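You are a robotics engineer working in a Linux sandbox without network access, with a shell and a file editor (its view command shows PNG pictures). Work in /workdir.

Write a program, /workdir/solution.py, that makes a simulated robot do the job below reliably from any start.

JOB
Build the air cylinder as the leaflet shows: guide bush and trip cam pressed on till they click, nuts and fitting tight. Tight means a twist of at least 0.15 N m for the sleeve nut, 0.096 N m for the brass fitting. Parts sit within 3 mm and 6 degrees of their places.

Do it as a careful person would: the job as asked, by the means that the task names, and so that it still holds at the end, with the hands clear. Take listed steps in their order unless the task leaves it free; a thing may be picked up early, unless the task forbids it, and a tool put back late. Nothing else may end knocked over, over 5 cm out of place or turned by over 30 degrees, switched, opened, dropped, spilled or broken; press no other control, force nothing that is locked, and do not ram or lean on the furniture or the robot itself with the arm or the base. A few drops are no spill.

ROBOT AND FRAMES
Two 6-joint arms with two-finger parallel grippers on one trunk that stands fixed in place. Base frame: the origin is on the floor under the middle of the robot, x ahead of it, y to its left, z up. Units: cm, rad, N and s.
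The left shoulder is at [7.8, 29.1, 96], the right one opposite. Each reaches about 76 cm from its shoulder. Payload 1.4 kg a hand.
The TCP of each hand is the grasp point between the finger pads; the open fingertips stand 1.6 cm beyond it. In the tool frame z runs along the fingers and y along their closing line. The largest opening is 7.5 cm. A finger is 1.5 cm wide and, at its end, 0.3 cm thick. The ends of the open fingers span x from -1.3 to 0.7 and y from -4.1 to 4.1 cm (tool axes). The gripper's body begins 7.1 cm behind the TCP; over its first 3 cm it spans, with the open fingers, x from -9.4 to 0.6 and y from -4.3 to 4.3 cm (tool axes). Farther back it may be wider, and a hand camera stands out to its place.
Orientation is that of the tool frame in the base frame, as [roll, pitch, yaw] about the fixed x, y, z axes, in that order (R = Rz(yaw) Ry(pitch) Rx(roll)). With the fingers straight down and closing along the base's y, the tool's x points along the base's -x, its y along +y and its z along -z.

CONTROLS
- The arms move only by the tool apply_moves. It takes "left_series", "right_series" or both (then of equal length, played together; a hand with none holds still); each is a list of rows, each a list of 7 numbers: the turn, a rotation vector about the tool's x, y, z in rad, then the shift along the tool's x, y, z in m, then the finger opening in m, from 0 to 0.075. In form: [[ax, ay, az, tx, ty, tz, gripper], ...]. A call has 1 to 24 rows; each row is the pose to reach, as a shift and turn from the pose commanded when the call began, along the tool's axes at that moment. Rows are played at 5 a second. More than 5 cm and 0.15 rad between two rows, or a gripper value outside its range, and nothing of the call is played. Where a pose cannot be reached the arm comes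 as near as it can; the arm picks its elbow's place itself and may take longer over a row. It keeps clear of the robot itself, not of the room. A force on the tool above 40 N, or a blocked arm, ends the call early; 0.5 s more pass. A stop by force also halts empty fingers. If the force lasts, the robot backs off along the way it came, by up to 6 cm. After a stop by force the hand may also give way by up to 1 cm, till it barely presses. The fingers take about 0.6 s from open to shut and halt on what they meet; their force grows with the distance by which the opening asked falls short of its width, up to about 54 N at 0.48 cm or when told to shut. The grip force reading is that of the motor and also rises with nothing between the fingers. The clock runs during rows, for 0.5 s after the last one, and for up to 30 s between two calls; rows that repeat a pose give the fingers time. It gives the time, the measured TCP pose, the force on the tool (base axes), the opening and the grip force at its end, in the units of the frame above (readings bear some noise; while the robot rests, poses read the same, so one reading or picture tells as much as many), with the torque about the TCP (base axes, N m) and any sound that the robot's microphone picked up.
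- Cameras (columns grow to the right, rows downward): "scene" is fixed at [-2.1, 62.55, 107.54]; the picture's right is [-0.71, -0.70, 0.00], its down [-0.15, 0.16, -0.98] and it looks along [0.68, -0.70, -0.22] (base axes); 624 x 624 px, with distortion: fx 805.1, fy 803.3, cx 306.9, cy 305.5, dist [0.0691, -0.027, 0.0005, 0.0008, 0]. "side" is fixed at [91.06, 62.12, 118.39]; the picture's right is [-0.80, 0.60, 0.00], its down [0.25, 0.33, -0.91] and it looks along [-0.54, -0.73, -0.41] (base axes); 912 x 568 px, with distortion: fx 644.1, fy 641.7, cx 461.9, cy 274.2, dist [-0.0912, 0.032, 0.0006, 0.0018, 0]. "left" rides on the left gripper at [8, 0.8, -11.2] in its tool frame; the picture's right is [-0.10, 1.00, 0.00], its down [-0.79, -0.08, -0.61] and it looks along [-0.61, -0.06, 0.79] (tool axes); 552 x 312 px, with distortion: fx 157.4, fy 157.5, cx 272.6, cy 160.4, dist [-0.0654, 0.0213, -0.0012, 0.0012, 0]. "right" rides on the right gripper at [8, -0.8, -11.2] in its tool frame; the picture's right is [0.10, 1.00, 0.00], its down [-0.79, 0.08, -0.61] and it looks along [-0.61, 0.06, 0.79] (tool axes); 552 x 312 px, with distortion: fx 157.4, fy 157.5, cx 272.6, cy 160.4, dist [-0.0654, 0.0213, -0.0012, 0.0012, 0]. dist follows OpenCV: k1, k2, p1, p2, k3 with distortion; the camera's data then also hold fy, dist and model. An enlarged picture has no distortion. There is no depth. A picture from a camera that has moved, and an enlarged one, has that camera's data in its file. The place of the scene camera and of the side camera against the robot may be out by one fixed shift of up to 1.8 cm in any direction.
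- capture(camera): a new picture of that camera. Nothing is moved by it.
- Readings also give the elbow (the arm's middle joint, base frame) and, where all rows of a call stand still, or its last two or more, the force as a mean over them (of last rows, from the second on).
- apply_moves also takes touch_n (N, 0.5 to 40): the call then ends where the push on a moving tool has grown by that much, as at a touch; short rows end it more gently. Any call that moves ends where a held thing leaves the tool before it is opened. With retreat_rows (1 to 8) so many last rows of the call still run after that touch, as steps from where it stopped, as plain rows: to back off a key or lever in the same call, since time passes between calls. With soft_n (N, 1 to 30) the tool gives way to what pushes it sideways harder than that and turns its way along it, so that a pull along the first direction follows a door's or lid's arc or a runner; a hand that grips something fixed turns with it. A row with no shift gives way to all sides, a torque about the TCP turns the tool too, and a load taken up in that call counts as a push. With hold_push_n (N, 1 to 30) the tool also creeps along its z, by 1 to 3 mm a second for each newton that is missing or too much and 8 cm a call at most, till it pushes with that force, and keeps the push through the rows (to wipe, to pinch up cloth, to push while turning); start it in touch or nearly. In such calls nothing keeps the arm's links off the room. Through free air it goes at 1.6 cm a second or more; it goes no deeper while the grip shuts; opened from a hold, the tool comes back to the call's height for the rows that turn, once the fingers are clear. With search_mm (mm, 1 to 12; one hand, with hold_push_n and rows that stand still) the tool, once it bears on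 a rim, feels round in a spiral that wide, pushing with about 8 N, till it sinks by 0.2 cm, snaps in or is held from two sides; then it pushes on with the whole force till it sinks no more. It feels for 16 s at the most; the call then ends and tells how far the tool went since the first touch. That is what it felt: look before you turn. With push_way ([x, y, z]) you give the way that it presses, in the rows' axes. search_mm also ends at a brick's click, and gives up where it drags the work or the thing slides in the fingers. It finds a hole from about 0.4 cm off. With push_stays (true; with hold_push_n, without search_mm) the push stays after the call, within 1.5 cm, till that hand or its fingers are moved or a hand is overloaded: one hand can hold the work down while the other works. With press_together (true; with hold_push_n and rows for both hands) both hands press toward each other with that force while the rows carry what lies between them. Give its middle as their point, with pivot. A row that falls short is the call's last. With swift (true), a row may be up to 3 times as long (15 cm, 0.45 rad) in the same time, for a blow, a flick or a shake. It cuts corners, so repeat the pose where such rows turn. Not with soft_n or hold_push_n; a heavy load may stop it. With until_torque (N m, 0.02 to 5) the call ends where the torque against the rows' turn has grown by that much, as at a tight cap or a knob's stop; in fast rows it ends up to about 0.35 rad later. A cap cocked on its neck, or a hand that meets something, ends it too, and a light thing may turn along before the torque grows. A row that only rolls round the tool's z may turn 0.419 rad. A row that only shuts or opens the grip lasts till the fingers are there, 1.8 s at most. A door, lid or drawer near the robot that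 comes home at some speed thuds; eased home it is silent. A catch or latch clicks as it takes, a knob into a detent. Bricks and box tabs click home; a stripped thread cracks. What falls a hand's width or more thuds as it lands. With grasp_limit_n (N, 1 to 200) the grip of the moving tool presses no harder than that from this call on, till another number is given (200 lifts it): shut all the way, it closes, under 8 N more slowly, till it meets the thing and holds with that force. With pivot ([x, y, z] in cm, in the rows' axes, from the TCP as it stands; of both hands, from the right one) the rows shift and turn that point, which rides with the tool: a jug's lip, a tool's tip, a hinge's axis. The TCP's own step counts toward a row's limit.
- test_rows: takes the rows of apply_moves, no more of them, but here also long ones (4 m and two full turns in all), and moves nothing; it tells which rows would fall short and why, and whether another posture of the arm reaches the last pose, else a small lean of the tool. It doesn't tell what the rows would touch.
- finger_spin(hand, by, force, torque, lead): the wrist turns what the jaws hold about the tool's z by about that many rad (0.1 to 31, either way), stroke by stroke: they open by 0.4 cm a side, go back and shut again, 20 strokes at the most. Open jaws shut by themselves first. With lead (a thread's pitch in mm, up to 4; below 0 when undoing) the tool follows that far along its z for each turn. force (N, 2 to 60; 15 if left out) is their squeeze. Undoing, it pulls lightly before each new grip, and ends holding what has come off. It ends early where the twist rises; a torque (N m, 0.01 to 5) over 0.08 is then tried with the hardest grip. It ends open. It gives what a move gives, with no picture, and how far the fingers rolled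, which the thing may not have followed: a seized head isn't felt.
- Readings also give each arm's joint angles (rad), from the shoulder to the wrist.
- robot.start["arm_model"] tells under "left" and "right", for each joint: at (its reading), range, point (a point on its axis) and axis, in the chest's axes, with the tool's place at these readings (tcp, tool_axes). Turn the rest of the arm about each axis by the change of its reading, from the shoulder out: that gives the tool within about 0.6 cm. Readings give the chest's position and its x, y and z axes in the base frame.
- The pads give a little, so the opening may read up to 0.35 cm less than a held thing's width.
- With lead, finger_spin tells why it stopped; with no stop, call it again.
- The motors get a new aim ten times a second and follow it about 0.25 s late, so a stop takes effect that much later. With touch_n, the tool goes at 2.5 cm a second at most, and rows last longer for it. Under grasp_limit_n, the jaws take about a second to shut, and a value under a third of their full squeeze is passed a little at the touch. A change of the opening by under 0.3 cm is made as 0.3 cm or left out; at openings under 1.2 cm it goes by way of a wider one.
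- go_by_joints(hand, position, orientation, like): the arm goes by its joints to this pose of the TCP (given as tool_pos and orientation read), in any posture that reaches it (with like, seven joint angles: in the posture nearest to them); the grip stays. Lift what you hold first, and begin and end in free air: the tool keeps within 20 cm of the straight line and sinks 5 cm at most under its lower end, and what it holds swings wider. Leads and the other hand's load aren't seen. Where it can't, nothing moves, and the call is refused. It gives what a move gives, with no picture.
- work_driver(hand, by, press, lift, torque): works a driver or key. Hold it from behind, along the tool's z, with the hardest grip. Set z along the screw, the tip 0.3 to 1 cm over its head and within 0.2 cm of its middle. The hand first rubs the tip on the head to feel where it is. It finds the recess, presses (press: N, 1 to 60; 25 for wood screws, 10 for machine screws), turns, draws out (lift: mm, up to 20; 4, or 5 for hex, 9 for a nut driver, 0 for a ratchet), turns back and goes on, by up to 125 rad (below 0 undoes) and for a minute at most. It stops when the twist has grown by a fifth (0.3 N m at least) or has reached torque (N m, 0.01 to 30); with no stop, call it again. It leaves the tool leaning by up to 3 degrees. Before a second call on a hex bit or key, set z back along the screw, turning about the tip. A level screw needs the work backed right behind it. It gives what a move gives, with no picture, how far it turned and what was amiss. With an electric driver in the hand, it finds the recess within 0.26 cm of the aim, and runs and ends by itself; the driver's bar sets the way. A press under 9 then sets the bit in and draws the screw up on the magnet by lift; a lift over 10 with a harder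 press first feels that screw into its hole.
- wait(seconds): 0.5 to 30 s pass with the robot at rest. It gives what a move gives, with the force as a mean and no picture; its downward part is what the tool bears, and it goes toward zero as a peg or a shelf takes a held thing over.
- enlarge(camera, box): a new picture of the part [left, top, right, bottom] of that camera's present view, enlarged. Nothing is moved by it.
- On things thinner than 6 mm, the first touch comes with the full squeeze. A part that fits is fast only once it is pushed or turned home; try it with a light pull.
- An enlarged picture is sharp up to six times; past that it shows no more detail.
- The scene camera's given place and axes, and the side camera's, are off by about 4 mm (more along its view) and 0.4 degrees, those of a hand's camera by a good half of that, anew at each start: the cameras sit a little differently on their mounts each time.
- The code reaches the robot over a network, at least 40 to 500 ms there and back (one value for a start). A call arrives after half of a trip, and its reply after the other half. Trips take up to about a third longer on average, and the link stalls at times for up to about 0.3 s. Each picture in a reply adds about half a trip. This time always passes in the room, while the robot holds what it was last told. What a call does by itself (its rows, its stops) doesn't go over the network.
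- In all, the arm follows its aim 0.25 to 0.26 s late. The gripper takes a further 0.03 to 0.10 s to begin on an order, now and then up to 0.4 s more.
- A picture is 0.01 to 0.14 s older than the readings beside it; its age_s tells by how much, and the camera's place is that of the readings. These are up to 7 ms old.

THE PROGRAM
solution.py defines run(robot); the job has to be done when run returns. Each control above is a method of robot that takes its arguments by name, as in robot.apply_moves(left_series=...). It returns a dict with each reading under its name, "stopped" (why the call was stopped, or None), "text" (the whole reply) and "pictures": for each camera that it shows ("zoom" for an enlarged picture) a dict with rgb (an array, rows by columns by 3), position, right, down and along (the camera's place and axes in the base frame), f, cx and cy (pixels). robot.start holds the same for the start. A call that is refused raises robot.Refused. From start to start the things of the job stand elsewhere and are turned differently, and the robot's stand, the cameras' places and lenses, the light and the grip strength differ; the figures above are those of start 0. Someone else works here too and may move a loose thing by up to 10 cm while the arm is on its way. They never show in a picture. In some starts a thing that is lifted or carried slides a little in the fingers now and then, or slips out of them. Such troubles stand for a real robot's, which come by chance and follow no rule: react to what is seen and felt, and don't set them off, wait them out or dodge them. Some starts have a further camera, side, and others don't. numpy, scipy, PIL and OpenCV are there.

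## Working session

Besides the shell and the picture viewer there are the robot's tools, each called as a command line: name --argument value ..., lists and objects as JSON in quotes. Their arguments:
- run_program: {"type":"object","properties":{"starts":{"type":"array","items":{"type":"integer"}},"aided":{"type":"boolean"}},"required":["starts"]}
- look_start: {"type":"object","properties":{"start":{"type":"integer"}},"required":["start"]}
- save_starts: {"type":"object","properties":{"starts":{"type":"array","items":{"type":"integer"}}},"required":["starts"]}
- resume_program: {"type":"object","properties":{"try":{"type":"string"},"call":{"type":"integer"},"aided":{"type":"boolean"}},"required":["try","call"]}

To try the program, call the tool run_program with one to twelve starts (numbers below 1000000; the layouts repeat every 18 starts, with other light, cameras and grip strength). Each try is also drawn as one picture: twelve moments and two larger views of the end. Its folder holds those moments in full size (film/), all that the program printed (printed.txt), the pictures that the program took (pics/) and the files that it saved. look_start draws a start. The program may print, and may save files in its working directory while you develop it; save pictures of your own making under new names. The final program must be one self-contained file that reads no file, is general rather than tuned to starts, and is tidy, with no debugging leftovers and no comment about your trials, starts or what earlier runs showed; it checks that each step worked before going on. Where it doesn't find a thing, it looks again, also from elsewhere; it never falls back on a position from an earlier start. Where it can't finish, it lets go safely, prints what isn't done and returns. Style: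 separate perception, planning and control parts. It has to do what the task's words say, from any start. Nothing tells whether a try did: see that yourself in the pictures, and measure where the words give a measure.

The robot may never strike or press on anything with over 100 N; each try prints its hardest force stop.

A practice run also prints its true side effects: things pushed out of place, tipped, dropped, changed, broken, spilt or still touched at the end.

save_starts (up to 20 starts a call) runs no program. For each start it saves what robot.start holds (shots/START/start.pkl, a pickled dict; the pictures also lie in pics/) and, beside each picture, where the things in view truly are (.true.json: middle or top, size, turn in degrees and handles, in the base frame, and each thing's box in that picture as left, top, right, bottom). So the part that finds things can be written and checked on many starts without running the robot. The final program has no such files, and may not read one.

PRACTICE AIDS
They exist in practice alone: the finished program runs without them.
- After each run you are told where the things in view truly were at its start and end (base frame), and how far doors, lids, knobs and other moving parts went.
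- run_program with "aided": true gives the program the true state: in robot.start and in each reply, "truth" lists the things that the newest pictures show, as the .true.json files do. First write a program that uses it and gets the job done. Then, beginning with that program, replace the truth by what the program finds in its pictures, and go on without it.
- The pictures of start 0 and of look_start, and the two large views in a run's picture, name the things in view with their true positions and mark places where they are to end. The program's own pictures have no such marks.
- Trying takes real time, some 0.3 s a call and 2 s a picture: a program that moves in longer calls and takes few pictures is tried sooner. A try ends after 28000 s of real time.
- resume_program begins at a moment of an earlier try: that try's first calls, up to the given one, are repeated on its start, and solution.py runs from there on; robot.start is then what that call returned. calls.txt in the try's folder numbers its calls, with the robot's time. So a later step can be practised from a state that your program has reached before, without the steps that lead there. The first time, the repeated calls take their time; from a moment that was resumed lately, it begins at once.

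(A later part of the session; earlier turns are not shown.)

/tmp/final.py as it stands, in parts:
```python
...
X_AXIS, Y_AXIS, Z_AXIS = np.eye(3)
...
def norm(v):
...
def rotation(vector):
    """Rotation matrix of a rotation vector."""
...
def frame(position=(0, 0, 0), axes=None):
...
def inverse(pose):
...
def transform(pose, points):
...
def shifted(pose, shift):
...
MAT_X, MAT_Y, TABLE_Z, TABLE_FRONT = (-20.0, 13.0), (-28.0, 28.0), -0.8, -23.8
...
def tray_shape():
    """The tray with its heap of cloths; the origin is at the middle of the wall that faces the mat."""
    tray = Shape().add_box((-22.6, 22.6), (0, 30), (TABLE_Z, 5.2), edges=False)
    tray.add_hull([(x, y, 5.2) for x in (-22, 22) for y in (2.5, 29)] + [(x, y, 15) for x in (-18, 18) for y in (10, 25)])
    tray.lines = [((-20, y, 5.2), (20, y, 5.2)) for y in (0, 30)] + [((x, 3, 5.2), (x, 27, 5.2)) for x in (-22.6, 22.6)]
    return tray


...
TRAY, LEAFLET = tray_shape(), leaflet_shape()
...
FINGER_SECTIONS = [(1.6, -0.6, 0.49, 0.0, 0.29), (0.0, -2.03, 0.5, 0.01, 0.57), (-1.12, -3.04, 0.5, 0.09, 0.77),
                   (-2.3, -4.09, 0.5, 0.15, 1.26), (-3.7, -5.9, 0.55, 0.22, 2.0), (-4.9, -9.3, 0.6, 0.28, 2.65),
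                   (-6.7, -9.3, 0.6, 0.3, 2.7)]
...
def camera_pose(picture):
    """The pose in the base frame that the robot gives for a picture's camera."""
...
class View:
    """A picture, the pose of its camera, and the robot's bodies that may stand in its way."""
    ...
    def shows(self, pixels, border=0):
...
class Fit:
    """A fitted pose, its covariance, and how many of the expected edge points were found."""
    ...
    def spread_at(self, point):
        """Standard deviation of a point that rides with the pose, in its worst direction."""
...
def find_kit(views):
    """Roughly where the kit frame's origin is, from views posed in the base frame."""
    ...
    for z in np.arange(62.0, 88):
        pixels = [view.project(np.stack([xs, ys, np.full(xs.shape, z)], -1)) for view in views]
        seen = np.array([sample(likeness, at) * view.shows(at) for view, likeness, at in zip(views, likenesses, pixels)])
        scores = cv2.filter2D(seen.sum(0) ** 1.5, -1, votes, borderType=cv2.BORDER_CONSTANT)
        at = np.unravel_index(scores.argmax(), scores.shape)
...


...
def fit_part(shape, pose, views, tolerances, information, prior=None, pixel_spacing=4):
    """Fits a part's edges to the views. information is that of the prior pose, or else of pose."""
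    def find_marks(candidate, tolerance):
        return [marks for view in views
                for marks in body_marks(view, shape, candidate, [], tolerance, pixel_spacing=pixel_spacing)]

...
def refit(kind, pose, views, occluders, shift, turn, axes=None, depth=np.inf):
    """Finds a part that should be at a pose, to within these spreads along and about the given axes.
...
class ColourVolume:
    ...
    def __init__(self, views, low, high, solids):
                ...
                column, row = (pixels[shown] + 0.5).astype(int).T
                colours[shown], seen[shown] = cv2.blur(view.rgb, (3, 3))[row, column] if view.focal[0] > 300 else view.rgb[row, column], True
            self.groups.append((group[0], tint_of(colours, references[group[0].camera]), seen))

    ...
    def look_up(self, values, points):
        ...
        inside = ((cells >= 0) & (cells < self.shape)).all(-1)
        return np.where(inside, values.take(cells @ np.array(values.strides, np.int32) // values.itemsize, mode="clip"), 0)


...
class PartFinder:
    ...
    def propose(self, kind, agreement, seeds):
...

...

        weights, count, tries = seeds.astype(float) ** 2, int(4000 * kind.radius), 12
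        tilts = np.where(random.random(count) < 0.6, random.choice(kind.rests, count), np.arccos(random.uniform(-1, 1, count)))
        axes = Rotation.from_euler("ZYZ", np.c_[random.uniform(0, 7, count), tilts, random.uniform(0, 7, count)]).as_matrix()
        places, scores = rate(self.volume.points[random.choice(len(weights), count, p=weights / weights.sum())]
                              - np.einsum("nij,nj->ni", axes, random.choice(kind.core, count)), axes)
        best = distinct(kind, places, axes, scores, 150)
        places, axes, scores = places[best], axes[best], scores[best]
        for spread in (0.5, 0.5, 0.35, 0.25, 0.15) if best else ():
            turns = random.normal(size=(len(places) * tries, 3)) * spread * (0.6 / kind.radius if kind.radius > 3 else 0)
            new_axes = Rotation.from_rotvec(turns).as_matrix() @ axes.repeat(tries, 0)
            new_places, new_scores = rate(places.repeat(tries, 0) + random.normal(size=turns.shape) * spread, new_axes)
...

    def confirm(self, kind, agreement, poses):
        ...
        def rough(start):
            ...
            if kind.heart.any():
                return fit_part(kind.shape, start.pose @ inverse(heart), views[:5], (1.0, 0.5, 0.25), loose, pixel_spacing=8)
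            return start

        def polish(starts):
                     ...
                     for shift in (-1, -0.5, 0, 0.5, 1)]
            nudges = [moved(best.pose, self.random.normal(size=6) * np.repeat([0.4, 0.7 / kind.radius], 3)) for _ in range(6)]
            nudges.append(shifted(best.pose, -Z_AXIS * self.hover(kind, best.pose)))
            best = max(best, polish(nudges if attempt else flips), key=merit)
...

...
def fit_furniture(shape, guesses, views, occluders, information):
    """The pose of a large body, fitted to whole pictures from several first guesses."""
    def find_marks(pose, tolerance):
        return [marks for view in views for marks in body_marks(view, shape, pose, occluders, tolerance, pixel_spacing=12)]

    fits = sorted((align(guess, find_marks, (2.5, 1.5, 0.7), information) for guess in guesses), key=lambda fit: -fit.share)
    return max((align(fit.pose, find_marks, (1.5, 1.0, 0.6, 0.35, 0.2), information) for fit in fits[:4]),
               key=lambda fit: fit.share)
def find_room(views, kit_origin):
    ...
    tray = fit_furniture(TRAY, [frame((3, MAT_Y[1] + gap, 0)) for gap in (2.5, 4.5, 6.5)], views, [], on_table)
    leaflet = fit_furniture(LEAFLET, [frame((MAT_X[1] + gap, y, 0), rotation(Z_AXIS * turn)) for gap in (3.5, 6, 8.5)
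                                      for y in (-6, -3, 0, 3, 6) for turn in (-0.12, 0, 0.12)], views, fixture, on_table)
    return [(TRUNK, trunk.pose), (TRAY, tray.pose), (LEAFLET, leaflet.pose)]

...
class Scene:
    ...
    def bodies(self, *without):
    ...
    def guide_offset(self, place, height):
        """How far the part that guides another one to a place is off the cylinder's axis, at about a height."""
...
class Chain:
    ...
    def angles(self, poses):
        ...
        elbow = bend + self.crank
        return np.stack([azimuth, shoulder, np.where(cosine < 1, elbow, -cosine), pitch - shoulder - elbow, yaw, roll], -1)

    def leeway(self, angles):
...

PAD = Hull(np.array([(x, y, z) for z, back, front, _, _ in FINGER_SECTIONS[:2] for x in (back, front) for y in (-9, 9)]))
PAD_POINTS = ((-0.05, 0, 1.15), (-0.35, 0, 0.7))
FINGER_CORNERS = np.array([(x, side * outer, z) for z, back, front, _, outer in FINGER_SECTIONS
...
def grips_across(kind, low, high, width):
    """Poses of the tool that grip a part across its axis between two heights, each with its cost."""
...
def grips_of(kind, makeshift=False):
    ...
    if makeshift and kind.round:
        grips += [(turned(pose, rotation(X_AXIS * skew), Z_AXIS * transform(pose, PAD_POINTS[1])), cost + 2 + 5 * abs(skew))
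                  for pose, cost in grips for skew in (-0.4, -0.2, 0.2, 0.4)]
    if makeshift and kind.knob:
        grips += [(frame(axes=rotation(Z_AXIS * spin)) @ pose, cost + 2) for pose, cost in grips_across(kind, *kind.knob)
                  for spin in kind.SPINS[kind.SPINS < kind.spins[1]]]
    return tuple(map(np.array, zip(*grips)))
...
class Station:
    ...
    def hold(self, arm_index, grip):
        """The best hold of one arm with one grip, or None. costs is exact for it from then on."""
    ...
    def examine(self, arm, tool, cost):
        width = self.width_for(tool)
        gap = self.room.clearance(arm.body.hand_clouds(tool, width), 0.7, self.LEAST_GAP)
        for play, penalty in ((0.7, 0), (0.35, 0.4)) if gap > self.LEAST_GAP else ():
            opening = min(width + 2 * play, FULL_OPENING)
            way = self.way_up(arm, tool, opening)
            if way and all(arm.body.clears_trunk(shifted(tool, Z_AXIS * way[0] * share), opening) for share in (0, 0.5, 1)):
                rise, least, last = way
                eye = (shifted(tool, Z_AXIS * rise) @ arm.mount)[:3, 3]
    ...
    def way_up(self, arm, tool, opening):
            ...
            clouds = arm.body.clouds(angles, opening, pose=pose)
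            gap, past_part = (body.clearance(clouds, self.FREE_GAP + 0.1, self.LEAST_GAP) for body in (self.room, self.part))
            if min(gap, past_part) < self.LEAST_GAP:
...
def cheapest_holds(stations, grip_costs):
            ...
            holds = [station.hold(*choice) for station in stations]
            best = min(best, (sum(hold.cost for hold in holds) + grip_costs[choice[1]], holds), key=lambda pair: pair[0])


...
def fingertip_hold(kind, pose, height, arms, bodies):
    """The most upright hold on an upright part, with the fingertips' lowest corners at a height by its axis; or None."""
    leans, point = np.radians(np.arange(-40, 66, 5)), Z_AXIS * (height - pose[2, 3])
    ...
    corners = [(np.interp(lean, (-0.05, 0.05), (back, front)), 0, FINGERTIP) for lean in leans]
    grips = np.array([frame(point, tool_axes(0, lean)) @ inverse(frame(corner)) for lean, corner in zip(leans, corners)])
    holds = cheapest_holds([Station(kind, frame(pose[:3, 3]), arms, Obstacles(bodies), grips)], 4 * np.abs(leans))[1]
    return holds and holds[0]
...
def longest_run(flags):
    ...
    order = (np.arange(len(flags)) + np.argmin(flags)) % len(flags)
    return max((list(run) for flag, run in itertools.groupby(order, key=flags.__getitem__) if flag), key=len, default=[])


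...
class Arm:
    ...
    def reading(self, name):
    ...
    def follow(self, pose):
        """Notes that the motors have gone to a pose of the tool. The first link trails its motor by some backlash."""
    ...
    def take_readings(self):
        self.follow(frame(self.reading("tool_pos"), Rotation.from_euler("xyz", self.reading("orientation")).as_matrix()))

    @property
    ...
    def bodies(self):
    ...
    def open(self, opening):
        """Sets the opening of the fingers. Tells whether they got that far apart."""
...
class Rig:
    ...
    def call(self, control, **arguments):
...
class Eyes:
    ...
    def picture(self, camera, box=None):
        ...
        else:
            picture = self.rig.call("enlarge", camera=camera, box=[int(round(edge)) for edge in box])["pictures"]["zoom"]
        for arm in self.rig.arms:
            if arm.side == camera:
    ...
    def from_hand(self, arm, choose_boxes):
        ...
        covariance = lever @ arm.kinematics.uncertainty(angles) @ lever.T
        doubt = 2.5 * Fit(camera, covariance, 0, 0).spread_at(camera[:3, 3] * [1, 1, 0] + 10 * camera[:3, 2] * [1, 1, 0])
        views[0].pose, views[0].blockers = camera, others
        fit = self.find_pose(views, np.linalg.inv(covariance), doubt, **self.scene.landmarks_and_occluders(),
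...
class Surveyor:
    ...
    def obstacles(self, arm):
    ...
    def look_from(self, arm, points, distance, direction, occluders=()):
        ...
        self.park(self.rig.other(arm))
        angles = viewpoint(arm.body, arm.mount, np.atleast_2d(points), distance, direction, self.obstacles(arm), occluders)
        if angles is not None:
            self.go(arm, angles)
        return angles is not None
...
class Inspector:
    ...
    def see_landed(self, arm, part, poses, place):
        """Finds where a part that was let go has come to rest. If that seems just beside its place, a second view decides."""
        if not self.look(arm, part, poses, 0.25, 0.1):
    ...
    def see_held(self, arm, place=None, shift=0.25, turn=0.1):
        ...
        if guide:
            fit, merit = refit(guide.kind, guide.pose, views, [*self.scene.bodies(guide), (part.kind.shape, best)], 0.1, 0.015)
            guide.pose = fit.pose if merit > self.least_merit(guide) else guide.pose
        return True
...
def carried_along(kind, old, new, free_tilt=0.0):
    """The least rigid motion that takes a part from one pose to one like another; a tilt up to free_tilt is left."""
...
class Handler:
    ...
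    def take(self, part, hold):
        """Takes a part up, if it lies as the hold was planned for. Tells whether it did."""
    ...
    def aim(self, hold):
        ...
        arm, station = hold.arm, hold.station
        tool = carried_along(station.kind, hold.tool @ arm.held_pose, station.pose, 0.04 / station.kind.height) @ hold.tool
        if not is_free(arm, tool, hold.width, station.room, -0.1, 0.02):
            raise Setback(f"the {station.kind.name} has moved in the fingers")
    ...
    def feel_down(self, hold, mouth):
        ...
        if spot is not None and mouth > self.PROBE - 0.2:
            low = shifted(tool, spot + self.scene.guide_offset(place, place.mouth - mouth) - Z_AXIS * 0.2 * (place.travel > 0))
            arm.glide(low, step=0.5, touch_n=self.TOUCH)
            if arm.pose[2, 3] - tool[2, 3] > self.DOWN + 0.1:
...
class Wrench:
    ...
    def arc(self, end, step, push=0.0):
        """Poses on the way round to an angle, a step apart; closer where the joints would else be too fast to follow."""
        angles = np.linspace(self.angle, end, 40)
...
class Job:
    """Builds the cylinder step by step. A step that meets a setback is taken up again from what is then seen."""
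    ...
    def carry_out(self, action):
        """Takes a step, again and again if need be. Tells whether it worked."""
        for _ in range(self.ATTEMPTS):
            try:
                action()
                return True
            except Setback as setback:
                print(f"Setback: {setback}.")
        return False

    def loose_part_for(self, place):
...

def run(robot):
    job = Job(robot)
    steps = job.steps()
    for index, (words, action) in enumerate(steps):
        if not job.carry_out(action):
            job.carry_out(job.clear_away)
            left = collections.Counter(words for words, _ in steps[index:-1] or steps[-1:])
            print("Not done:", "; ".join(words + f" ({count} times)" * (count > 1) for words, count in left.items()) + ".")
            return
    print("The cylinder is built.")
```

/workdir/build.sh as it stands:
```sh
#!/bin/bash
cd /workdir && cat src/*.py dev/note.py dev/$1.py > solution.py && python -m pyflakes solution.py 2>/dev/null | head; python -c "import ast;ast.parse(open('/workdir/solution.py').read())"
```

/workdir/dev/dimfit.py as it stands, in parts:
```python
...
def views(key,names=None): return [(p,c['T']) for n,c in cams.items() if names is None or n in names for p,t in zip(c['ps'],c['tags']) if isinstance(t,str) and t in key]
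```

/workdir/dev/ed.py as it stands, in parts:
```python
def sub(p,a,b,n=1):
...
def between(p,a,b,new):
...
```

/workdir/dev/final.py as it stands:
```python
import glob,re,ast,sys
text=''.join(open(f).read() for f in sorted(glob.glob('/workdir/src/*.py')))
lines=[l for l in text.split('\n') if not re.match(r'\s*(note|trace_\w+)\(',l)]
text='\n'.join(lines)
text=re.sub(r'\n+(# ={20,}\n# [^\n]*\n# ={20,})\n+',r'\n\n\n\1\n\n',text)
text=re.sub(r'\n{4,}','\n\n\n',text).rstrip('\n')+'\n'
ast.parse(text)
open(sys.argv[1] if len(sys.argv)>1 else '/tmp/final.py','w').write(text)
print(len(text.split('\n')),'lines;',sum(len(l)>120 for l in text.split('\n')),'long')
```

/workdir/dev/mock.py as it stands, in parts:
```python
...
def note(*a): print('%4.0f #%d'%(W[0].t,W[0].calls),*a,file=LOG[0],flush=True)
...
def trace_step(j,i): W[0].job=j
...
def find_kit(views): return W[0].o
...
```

```bash
cd /workdir && export OMP_NUM_THREADS=1 OPENBLAS_NUM_THREADS=1 && cat > /tmp/e3.py <<'EOF'
exec(open('/workdir/dev/ed.py').read())
sub('src/20_kit.py','''for y in (2.5, 29)] + [(x, y, 15)''','''for y in (2.5, 29)]
                  + [(x, y, 15)''')
sub('src/30_vision.py','''view.shows(at) for view, likeness, at in''','''view.shows(at)
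                         for view, likeness, at in''')
sub('src/37_finding.py','''                colours[shown], seen[shown] = cv2.blur(view.rgb, (3, 3))[row, column] if view.focal[0] > 300 else view.rgb[row, column], True
''','''                smooth = cv2.blur(view.rgb, (3, 3)) if view.focal[0] > 300 else view.rgb
                colours[shown], seen[shown] = smooth[row, column], True
''')
sub('src/37_finding.py','''        return np.where(inside, values.take(cells @ np.array(values.strides, np.int32) // values.itemsize, mode="clip"), 0)
''','''        indices = cells @ np.array(values.strides, np.int32) // values.itemsize
        return np.where(inside, values.take(indices, mode="clip"), 0)
''')
sub('src/37_finding.py','''random.choice(kind.rests, count), np.arccos(random.uniform(-1, 1, count)))
        axes = Rotation.from_euler("ZYZ", np.c_[random.uniform(0, 7, count), tilts, random.uniform(0, 7, count)]).as_matrix()
''','''random.choice(kind.rests, count),
                         np.arccos(random.uniform(-1, 1, count)))
        angles = np.c_[random.uniform(0, 7, count), tilts, random.uniform(0, 7, count)]
        axes = Rotation.from_euler("ZYZ", angles).as_matrix()
''')
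sub('src/37_finding.py','''spread * (0.6 / kind.radius if kind.radius > 3 else 0)
''','''spread * 0.6 / kind.radius * (kind.radius > 3)
''')
sub('src/37_finding.py','''                return fit_part(kind.shape, start.pose @ inverse(heart), views[:5], (1.0, 0.5, 0.25), loose, pixel_spacing=8)
''','''                return fit_part(kind.shape, start.pose @ inverse(heart), views[:5], (1.0, 0.5, 0.25), loose,
                                pixel_spacing=8)
''')
sub('src/37_finding.py','''np.repeat([0.4, 0.7 / kind.radius], 3)) for _ in range(6)]''','''np.repeat([0.4, 0.7 / kind.radius], 3))
                      for _ in range(6)]''')
sub('src/38_room.py','''[marks for view in views for marks in''','''[marks for view in views
                for marks in''')
sub('src/38_room.py','''for guess in guesses), key=lambda fit: -fit.share)''','''for guess in guesses),
                  key=lambda fit: -fit.share)''')
sub('src/38_room.py','''    leaflet = fit_furniture(LEAFLET, [frame((MAT_X[1] + gap, y, 0), rotation(Z_AXIS * turn)) for gap in (3.5, 6, 8.5)
                                      for y in (-6, -3, 0, 3, 6) for turn in (-0.12, 0, 0.12)], views, fixture, on_table)
''','''    stands = [frame((MAT_X[1] + gap, y, 0), rotation(Z_AXIS * turn))
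              for gap in (3.5, 6, 8.5) for y in (-6, -3, 0, 3, 6) for turn in (-0.12, 0, 0.12)]
    leaflet = fit_furniture(LEAFLET, stands, views, fixture, on_table)
''')
sub('src/50_kinematics.py','''        return np.stack([azimuth, shoulder, np.where(cosine < 1, elbow, -cosine), pitch - shoulder - elbow, yaw, roll], -1)
''','''        wrist = pitch - shoulder - elbow
        return np.stack([azimuth, shoulder, np.where(cosine < 1, elbow, -cosine), wrist, yaw, roll], -1)
''')
sub('src/60_grasps.py','''in FINGER_SECTIONS[:2] for x in (back, front) for y''','''in FINGER_SECTIONS[:2]
                     for x in (back, front) for y''')
sub('src/60_grasps.py','''PAD_POINTS[1])), cost + 2 + 5 * abs(skew))
                  for pose''','''PAD_POINTS[1])),
                   cost + 2 + 5 * abs(skew)) for pose''')
sub('src/60_grasps.py','''cost + 2) for pose, cost in grips_across(kind, *kind.knob)
                  for spin''','''cost + 2)
                  for pose, cost in grips_across(kind, *kind.knob) for spin''')
sub('src/60_grasps.py','''share), opening) for share in (0, 0.5, 1)):''','''share), opening)
                           for share in (0, 0.5, 1)):''')
sub('src/60_grasps.py','''self.LEAST_GAP) for body in (self.room, self.part))''','''self.LEAST_GAP)
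                              for body in (self.room, self.part))''')
sub('src/60_grasps.py','''            best = min(best, (sum(hold.cost for hold in holds) + grip_costs[choice[1]], holds), key=lambda pair: pair[0])
''','''            cost = sum(hold.cost for hold in holds) + grip_costs[choice[1]]
            best = (cost, holds) if cost < best[0] else best
''')
sub('src/62_turning.py','''"""The most upright hold on an upright part, with the fingertips' lowest corners at a height by its axis; or None."""''','''"""The most upright hold with the fingertips' lowest corners at a height by an upright part's axis, or None."""''')
sub('src/62_turning.py','''inverse(frame(corner)) for lean, corner''','''inverse(frame(corner))
                      for lean, corner''')
sub('src/62_turning.py','''    return max((list(run) for flag, run in itertools.groupby(order, key=flags.__getitem__) if flag), key=len, default=[])
''','''    runs = [list(run) for flag, run in itertools.groupby(order, key=flags.__getitem__) if flag]
    return max(runs, key=len, default=[])
''')
sub('src/70_arm.py','''        self.follow(frame(self.reading("tool_pos"), Rotation.from_euler("xyz", self.reading("orientation")).as_matrix()))
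''','''        axes = Rotation.from_euler("xyz", self.reading("orientation")).as_matrix()
        self.follow(frame(self.reading("tool_pos"), axes))
''')
sub('src/75_eyes.py','''            picture = self.rig.call("enlarge", camera=camera, box=[int(round(edge)) for edge in box])["pictures"]["zoom"]
''','''            edges = [int(round(edge)) for edge in box]
            picture = self.rig.call("enlarge", camera=camera, box=edges)["pictures"]["zoom"]
''')
sub('src/75_eyes.py','''        doubt = 2.5 * Fit(camera, covariance, 0, 0).spread_at(camera[:3, 3] * [1, 1, 0] + 10 * camera[:3, 2] * [1, 1, 0])
''','''        doubt = 2.5 * Fit(camera, covariance, 0, 0).spread_at(transform(camera, Z_AXIS * 10) * [1, 1, 0])
''')
sub('src/80_survey.py','''direction, self.obstacles(arm), occluders)
        if angles''','''direction, self.obstacles(arm),
                           occluders)
        if angles''')
sub('src/80_survey.py','''"""Finds where a part that was let go has come to rest. If that seems just beside its place, a second view decides."""''','''"""Finds where a part that was let go has come to rest; if just beside its place, from a second view too."""''')
sub('src/80_survey.py','''            fit, merit = refit(guide.kind, guide.pose, views, [*self.scene.bodies(guide), (part.kind.shape, best)], 0.1, 0.015)
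''','''            others = [*self.scene.bodies(guide), (part.kind.shape, best)]
            fit, merit = refit(guide.kind, guide.pose, views, others, 0.1, 0.015)
''')
sub('src/85_handling.py','''        tool = carried_along(station.kind, hold.tool @ arm.held_pose, station.pose, 0.04 / station.kind.height) @ hold.tool
''','''        change = carried_along(station.kind, hold.tool @ arm.held_pose, station.pose, 0.04 / station.kind.height)
        tool = change @ hold.tool
''')
sub('src/85_handling.py','''            low = shifted(tool, spot + self.scene.guide_offset(place, place.mouth - mouth) - Z_AXIS * 0.2 * (place.travel > 0))
''','''            offset = spot + self.scene.guide_offset(place, place.mouth - mouth)
            low = shifted(tool, offset - Z_AXIS * 0.2 * (place.travel > 0))
''')
sub('src/87_fastening.py','''"""Poses on the way round to an angle, a step apart; closer where the joints would else be too fast to follow."""''','''"""Poses on the way round to an angle, a step apart; closer where the joints could else not follow."""''')
between('src/90_job.py','def run(robot):','','''def run(robot):
    job = Job(robot)
    steps = job.steps()
    for index, (words, action) in enumerate(steps):
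        note("STEP", index, words)
        trace_step(job, index)
        if not job.carry_out(action):
            job.carry_out(job.clear_away)
            undone = collections.Counter(words for words, _ in steps[index:-1] or steps[-1:])
            print("Not done:", "; ".join(words + f" ({count} times)" * (count > 1) for words, count in undone.items()))
            return
    print("The cylinder is built.")
''')
sub('src/90_job.py','''        """Takes a step, again and again if need be. Tells whether it worked."""''','''        """Takes a step, again and again if need be. Tells whether it worked.

        A computation that fails on unusable pictures counts as a setback too.
        """''')
sub('src/90_job.py','''            except Setback as setback:
                print(f"Setback: {setback}.")
                note("SETBACK", setback)
''','''            except (Setback, ArithmeticError, LookupError, TypeError, ValueError) as setback:
                print(f"Setback: {setback}.")
                note("SETBACK", setback, "" if isinstance(setback, Setback) else __import__("traceback").format_exc())
''')
EOF
python3 /tmp/e3.py; python3 dev/final.py; grep -n '.\{121,\}' /tmp/final.py; cat dev/mock.py | head -30
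```

```text
3001 lines; 0 long
"""Kinematic mock robot with truth-patched perception: python3 dev/mock.py FAULTS layout..."""
exec(open('dev/lib.py').read())
import traceback, io, warnings; warnings.simplefilter('ignore')
R=pickle.load(open('dev/truthfit.pkl','rb')); ROOMS=pickle.load(open('dev/rooms.pkl','rb'))
LOG=[None]; W=[None]
def note(*a): print('%4.0f #%d'%(W[0].t,W[0].calls),*a,file=LOG[0],flush=True)
def trace_call(*a): pass
def trace_truth(*a): return ''
def trace_survey(*a): W[0].surveys+=1
def trace_step(j,i): W[0].job=j
def describe(h):
    g=inverse(h.station.pose)@h.tool; lean=np.degrees(np.arctan2(g[:3,2]@cross(g[:3,1],Z_AXIS),-g[2,2]))
    return '[%s t%d l%d r%.0f c%.1f at %s]'%(h.arm.side[0],np.degrees(np.arccos(-h.tool[2,2])),round(lean),h.rise,h.cost,h.station.pose[:3,3].round(1))
class Thing:
    def __init__(s,kind,pose): s.kind,s.pose,s.place,s.height,s.clicked,s.tight=kind,pose,None,0,False,0
def perched(t): return t.place is not None or (norm(t.pose[:2,3])<9 and height_over_floor(t.kind,t.pose)>1.6)
class Mock:
    class Refused(Exception): pass
    def __init__(s,layout,faults,seed):
        s.start,tr,s.o=shot(layout); s.faults=faults; s.rng=np.random.default_rng(seed); s.t=0; s.calls=0; s.surveys=0; s.hits={}; s.events=[]
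        s.things=[Thing(KINDS[r[0]],r[1].copy()) for r in R[18+layout]]
        s.room=[(FIXTURE,np.eye(4)),(SHIRTS,np.eye(4)),*zip((TRUNK,TRAY,LEAFLET),ROOMS[18+layout])]
        s.cmd={h:rpose(s.start,h) for h in('left','right')}; s.at=dict(s.cmd); s.w={h:7.5 for h in s.cmd}; s.held={h:None for h in s.cmd}
        s.chain={h:Chain(s.start['arm_model'][h],np.array(s.start['chest position'],float)) for h in s.cmd}
        s.body={h:ArmBody(Kinematics(s.chain[h],s.o),np.copysign(.8,s.chain[h].base[1])) for h in s.cmd}
        s.mount={h:inverse(s.cmd[h])@camera_pose(s.start['pictures'][h]) for h in s.cmd}
    def tool(s,h): return shifted(s.at[h],-s.o)
    def reply(s,stopped=None,**k):
        s.calls+=1; s.t+=0.2
        r=dict(stopped=stopped,text='',time_s=s.t,**k)
```

```bash
cd /workdir && export OMP_NUM_THREADS=1 OPENBLAS_NUM_THREADS=1 && cat dev/e16.py; (timeout 420 python3 dev/mock.py 1 3 9 2>&1 | tail -12)
```

```text
_plain_trace_call, _plain_note, _SETBACKS, _plain_run, _plain_centre = trace_call, note, [0], run, Handler.centre
_INJECT = dict(lodge=0)


def note(*words):
    _plain_note(*words)
    _SETBACKS[0] += words[0] == "SETBACK"


def trace_call(*a):
    _plain_trace_call(*a)
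    if _time.time() - _T0 > 9000 or _SETBACKS[0] > 9:
        raise RuntimeError("dev stop")


def _centre(self, arm, goal, place):
    if place.kind is SPRING and _INJECT["lodge"]:
        _INJECT["lodge"] -= 1
        note("INJECT lodge")
        goal = shifted(goal, (0.2, 0.2, 0))
    _plain_centre(self, arm, goal, place)


Handler.centre = _centre


def run(robot):
    o = np.mean([t['centre'] for t in robot.start["truth"] if 'washer' in t['name']], 0) + [12.5, 0, -1.1]
    key = (round(o[0]), round(o[1]))
    _INJECT["lodge"] = int(key in LODGE)
    if key in NOSIDE:
        robot.start["pictures"].pop("side", None)
    note("INJECT", key, _INJECT, list(robot.start["pictures"]))
    _plain_run(robot)


LODGE, NOSIDE = set(), {(44, -4)}
9 39s sim 144s calls 218 surveys 2 BAD ['buffer ring', 'barrel', 'piston', 'spring', 'front cap', 'washer', 'washer', 'washer', 'washer', 'guide bush', 'sleeve nut', 'sleeve nut', 'sleeve nut', 'sleeve nut', 'trip cam', 'brass fitting'] hits {} [] 
    refit() takes from 6 to 7 positional arguments but 8 were given. refit() takes from 6 to 7 positional arguments but 8 were given. refit() takes from 6 to 7 positional arguments but 8 were given. refit() takes from 6 to 7 positional arguments but 8 were given. refit() takes from 6 to 7 positional arguments but 8 were given. refit() takes from 6 to 7 positional arguments but 8 were given. refit() takes from 6 to 7 positional arguments but 8 were given. refit() takes from 6 to 7 positional arguments but 8 were given. refit() takes from 6 to 7 positional arguments but 8 were given. refit() takes from 6 to 7 positional arguments but 8 were given. refit() takes from 6 to 7 positional arguments but 8 were given. refit() takes from 6 to 7 positional arguments but 8 were given. refit() takes from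 6 to 7 positional arguments but 8 were given. refit() takes from 6 to 7 positional arguments but 8 were given. refit() takes from 6 to 7 positional arguments but 8 were given. refit() takes from 6 to 7 positional arguments but 8 were given. refit() takes from 6 to 7 positional arguments but 8 were given. refit() takes from 6 to 7 positional arguments but 8 were given. refit() takes from 6 to 7 positional arguments but 8 were given. refit() takes from 6 to 7 positional arguments but 8 were given. Not done: put in a buffer ring; put in a barrel; put in a piston; put in a spring; put in a front cap; press on the guide bush; put in a washer (4 times); screw on a sleeve nut (4 times); tighten a sleeve nut (8 times); press home again what has popped out (2 times); press on the trip cam; screw on a brass fitting 
3 266s sim 407s calls 519 surveys 7 BAD ['buffer ring', 'barrel', 'piston', 'spring', 'front cap', 'washer', 'washer', 'washer', 'washer', 'guide bush', 'sleeve nut', 'sleeve nut', 'sleeve nut', 'sleeve nut', 'trip cam', 'brass fitting'] hits {} ['slide buffer ring', 'drop buffer ring', 'moved buffer ring', 'moved buffer ring'] 
    the buffer ring slipped out of the fingers. no buffer ring is to be seen. the buffer ring is not where it should be. the buffer ring is not where it should be. the buffer ring is not where it should be. refit() takes from 6 to 7 positional arguments but 8 were given. refit() takes from 6 to 7 positional arguments but 8 were given. refit() takes from 6 to 7 positional arguments but 8 were given. refit() takes from 6 to 7 positional arguments but 8 were given. refit() takes from 6 to 7 positional arguments but 8 were given. refit() takes from 6 to 7 positional arguments but 8 were given. refit() takes from 6 to 7 positional arguments but 8 were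 given. refit() takes from 6 to 7 positional arguments but 8 were given. refit() takes from 6 to 7 positional arguments but 8 were given. refit() takes from 6 to 7 positional arguments but 8 were given. refit() takes from 6 to 7 positional arguments but 8 were given. refit() takes from 6 to 7 positional arguments but 8 were given. refit() takes from 6 to 7 positional arguments but 8 were given. refit() takes from 6 to 7 positional arguments but 8 were given. refit() takes from 6 to 7 positional arguments but 8 were given. Not done: put in a buffer ring; put in a barrel; put in a piston; put in a spring; put in a front cap; press on the guide bush; put in a washer (4 times); screw on a sleeve nut (4 times); tighten a sleeve nut (8 times); press home again what has popped out (2 times); press on the trip cam; screw on a brass fitting 
```

```bash
cd /workdir && export OMP_NUM_THREADS=1 OPENBLAS_NUM_THREADS=1 && grep -n 'def refit' dev/mock.py && sed -i 's/\(def refit(.*axes=None\))/\1,depth=None)/' dev/mock.py && grep -n 'def refit' dev/mock.py && cat > dev/e17.py <<'EOF'


_plain_trace_call, _plain_note, _SETBACKS, _plain_run = trace_call, note, [0], run


def note(*words):
    _plain_note(*words)
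    _SETBACKS[0] += words[0] == "SETBACK"


def trace_call(*a):
    _plain_trace_call(*a)
    if _time.time() - _T0 > 12000 or _SETBACKS[0] > 14:
        raise RuntimeError("dev stop")


def run(robot):
    o = find_kit([View(camera, picture, camera_pose(picture)) for camera, picture in robot.start["pictures"].items()])
    if any(norm(o[:2] - at) < 2.6 for at in NOSIDE):
        robot.start["pictures"].pop("side", None)
    note("KIT", o, list(robot.start["pictures"]))
    _plain_run(robot)


NOSIDE = [(49, 1), (49, -14)]
EOF
(timeout 300 python3 dev/mock.py 0 9 10 2>&1 | cut -c1-600 | tail -12)
```

```text
141:def refit(kind,pose,views,occluders,shift,turn,axes=None):
141:def refit(kind,pose,views,occluders,shift,turn,axes=None,depth=None):
9 209s sim 1914s calls 1287 surveys 1 ok [] hits {} ['lodged', 'lodged'] 
    The cylinder is built. 
```

```bash
cd /workdir && ./build.sh e17 && rm -rf /tmp/src_026 && cp -r src /tmp/src_026 && python3 dev/final.py /tmp/final_026.py && wc -l solution.py && df -h /workdir | tail -1
```

```text
3001 lines; 0 long
3183 solution.py
/dev/vda        252G   21G   61G  26% /
```

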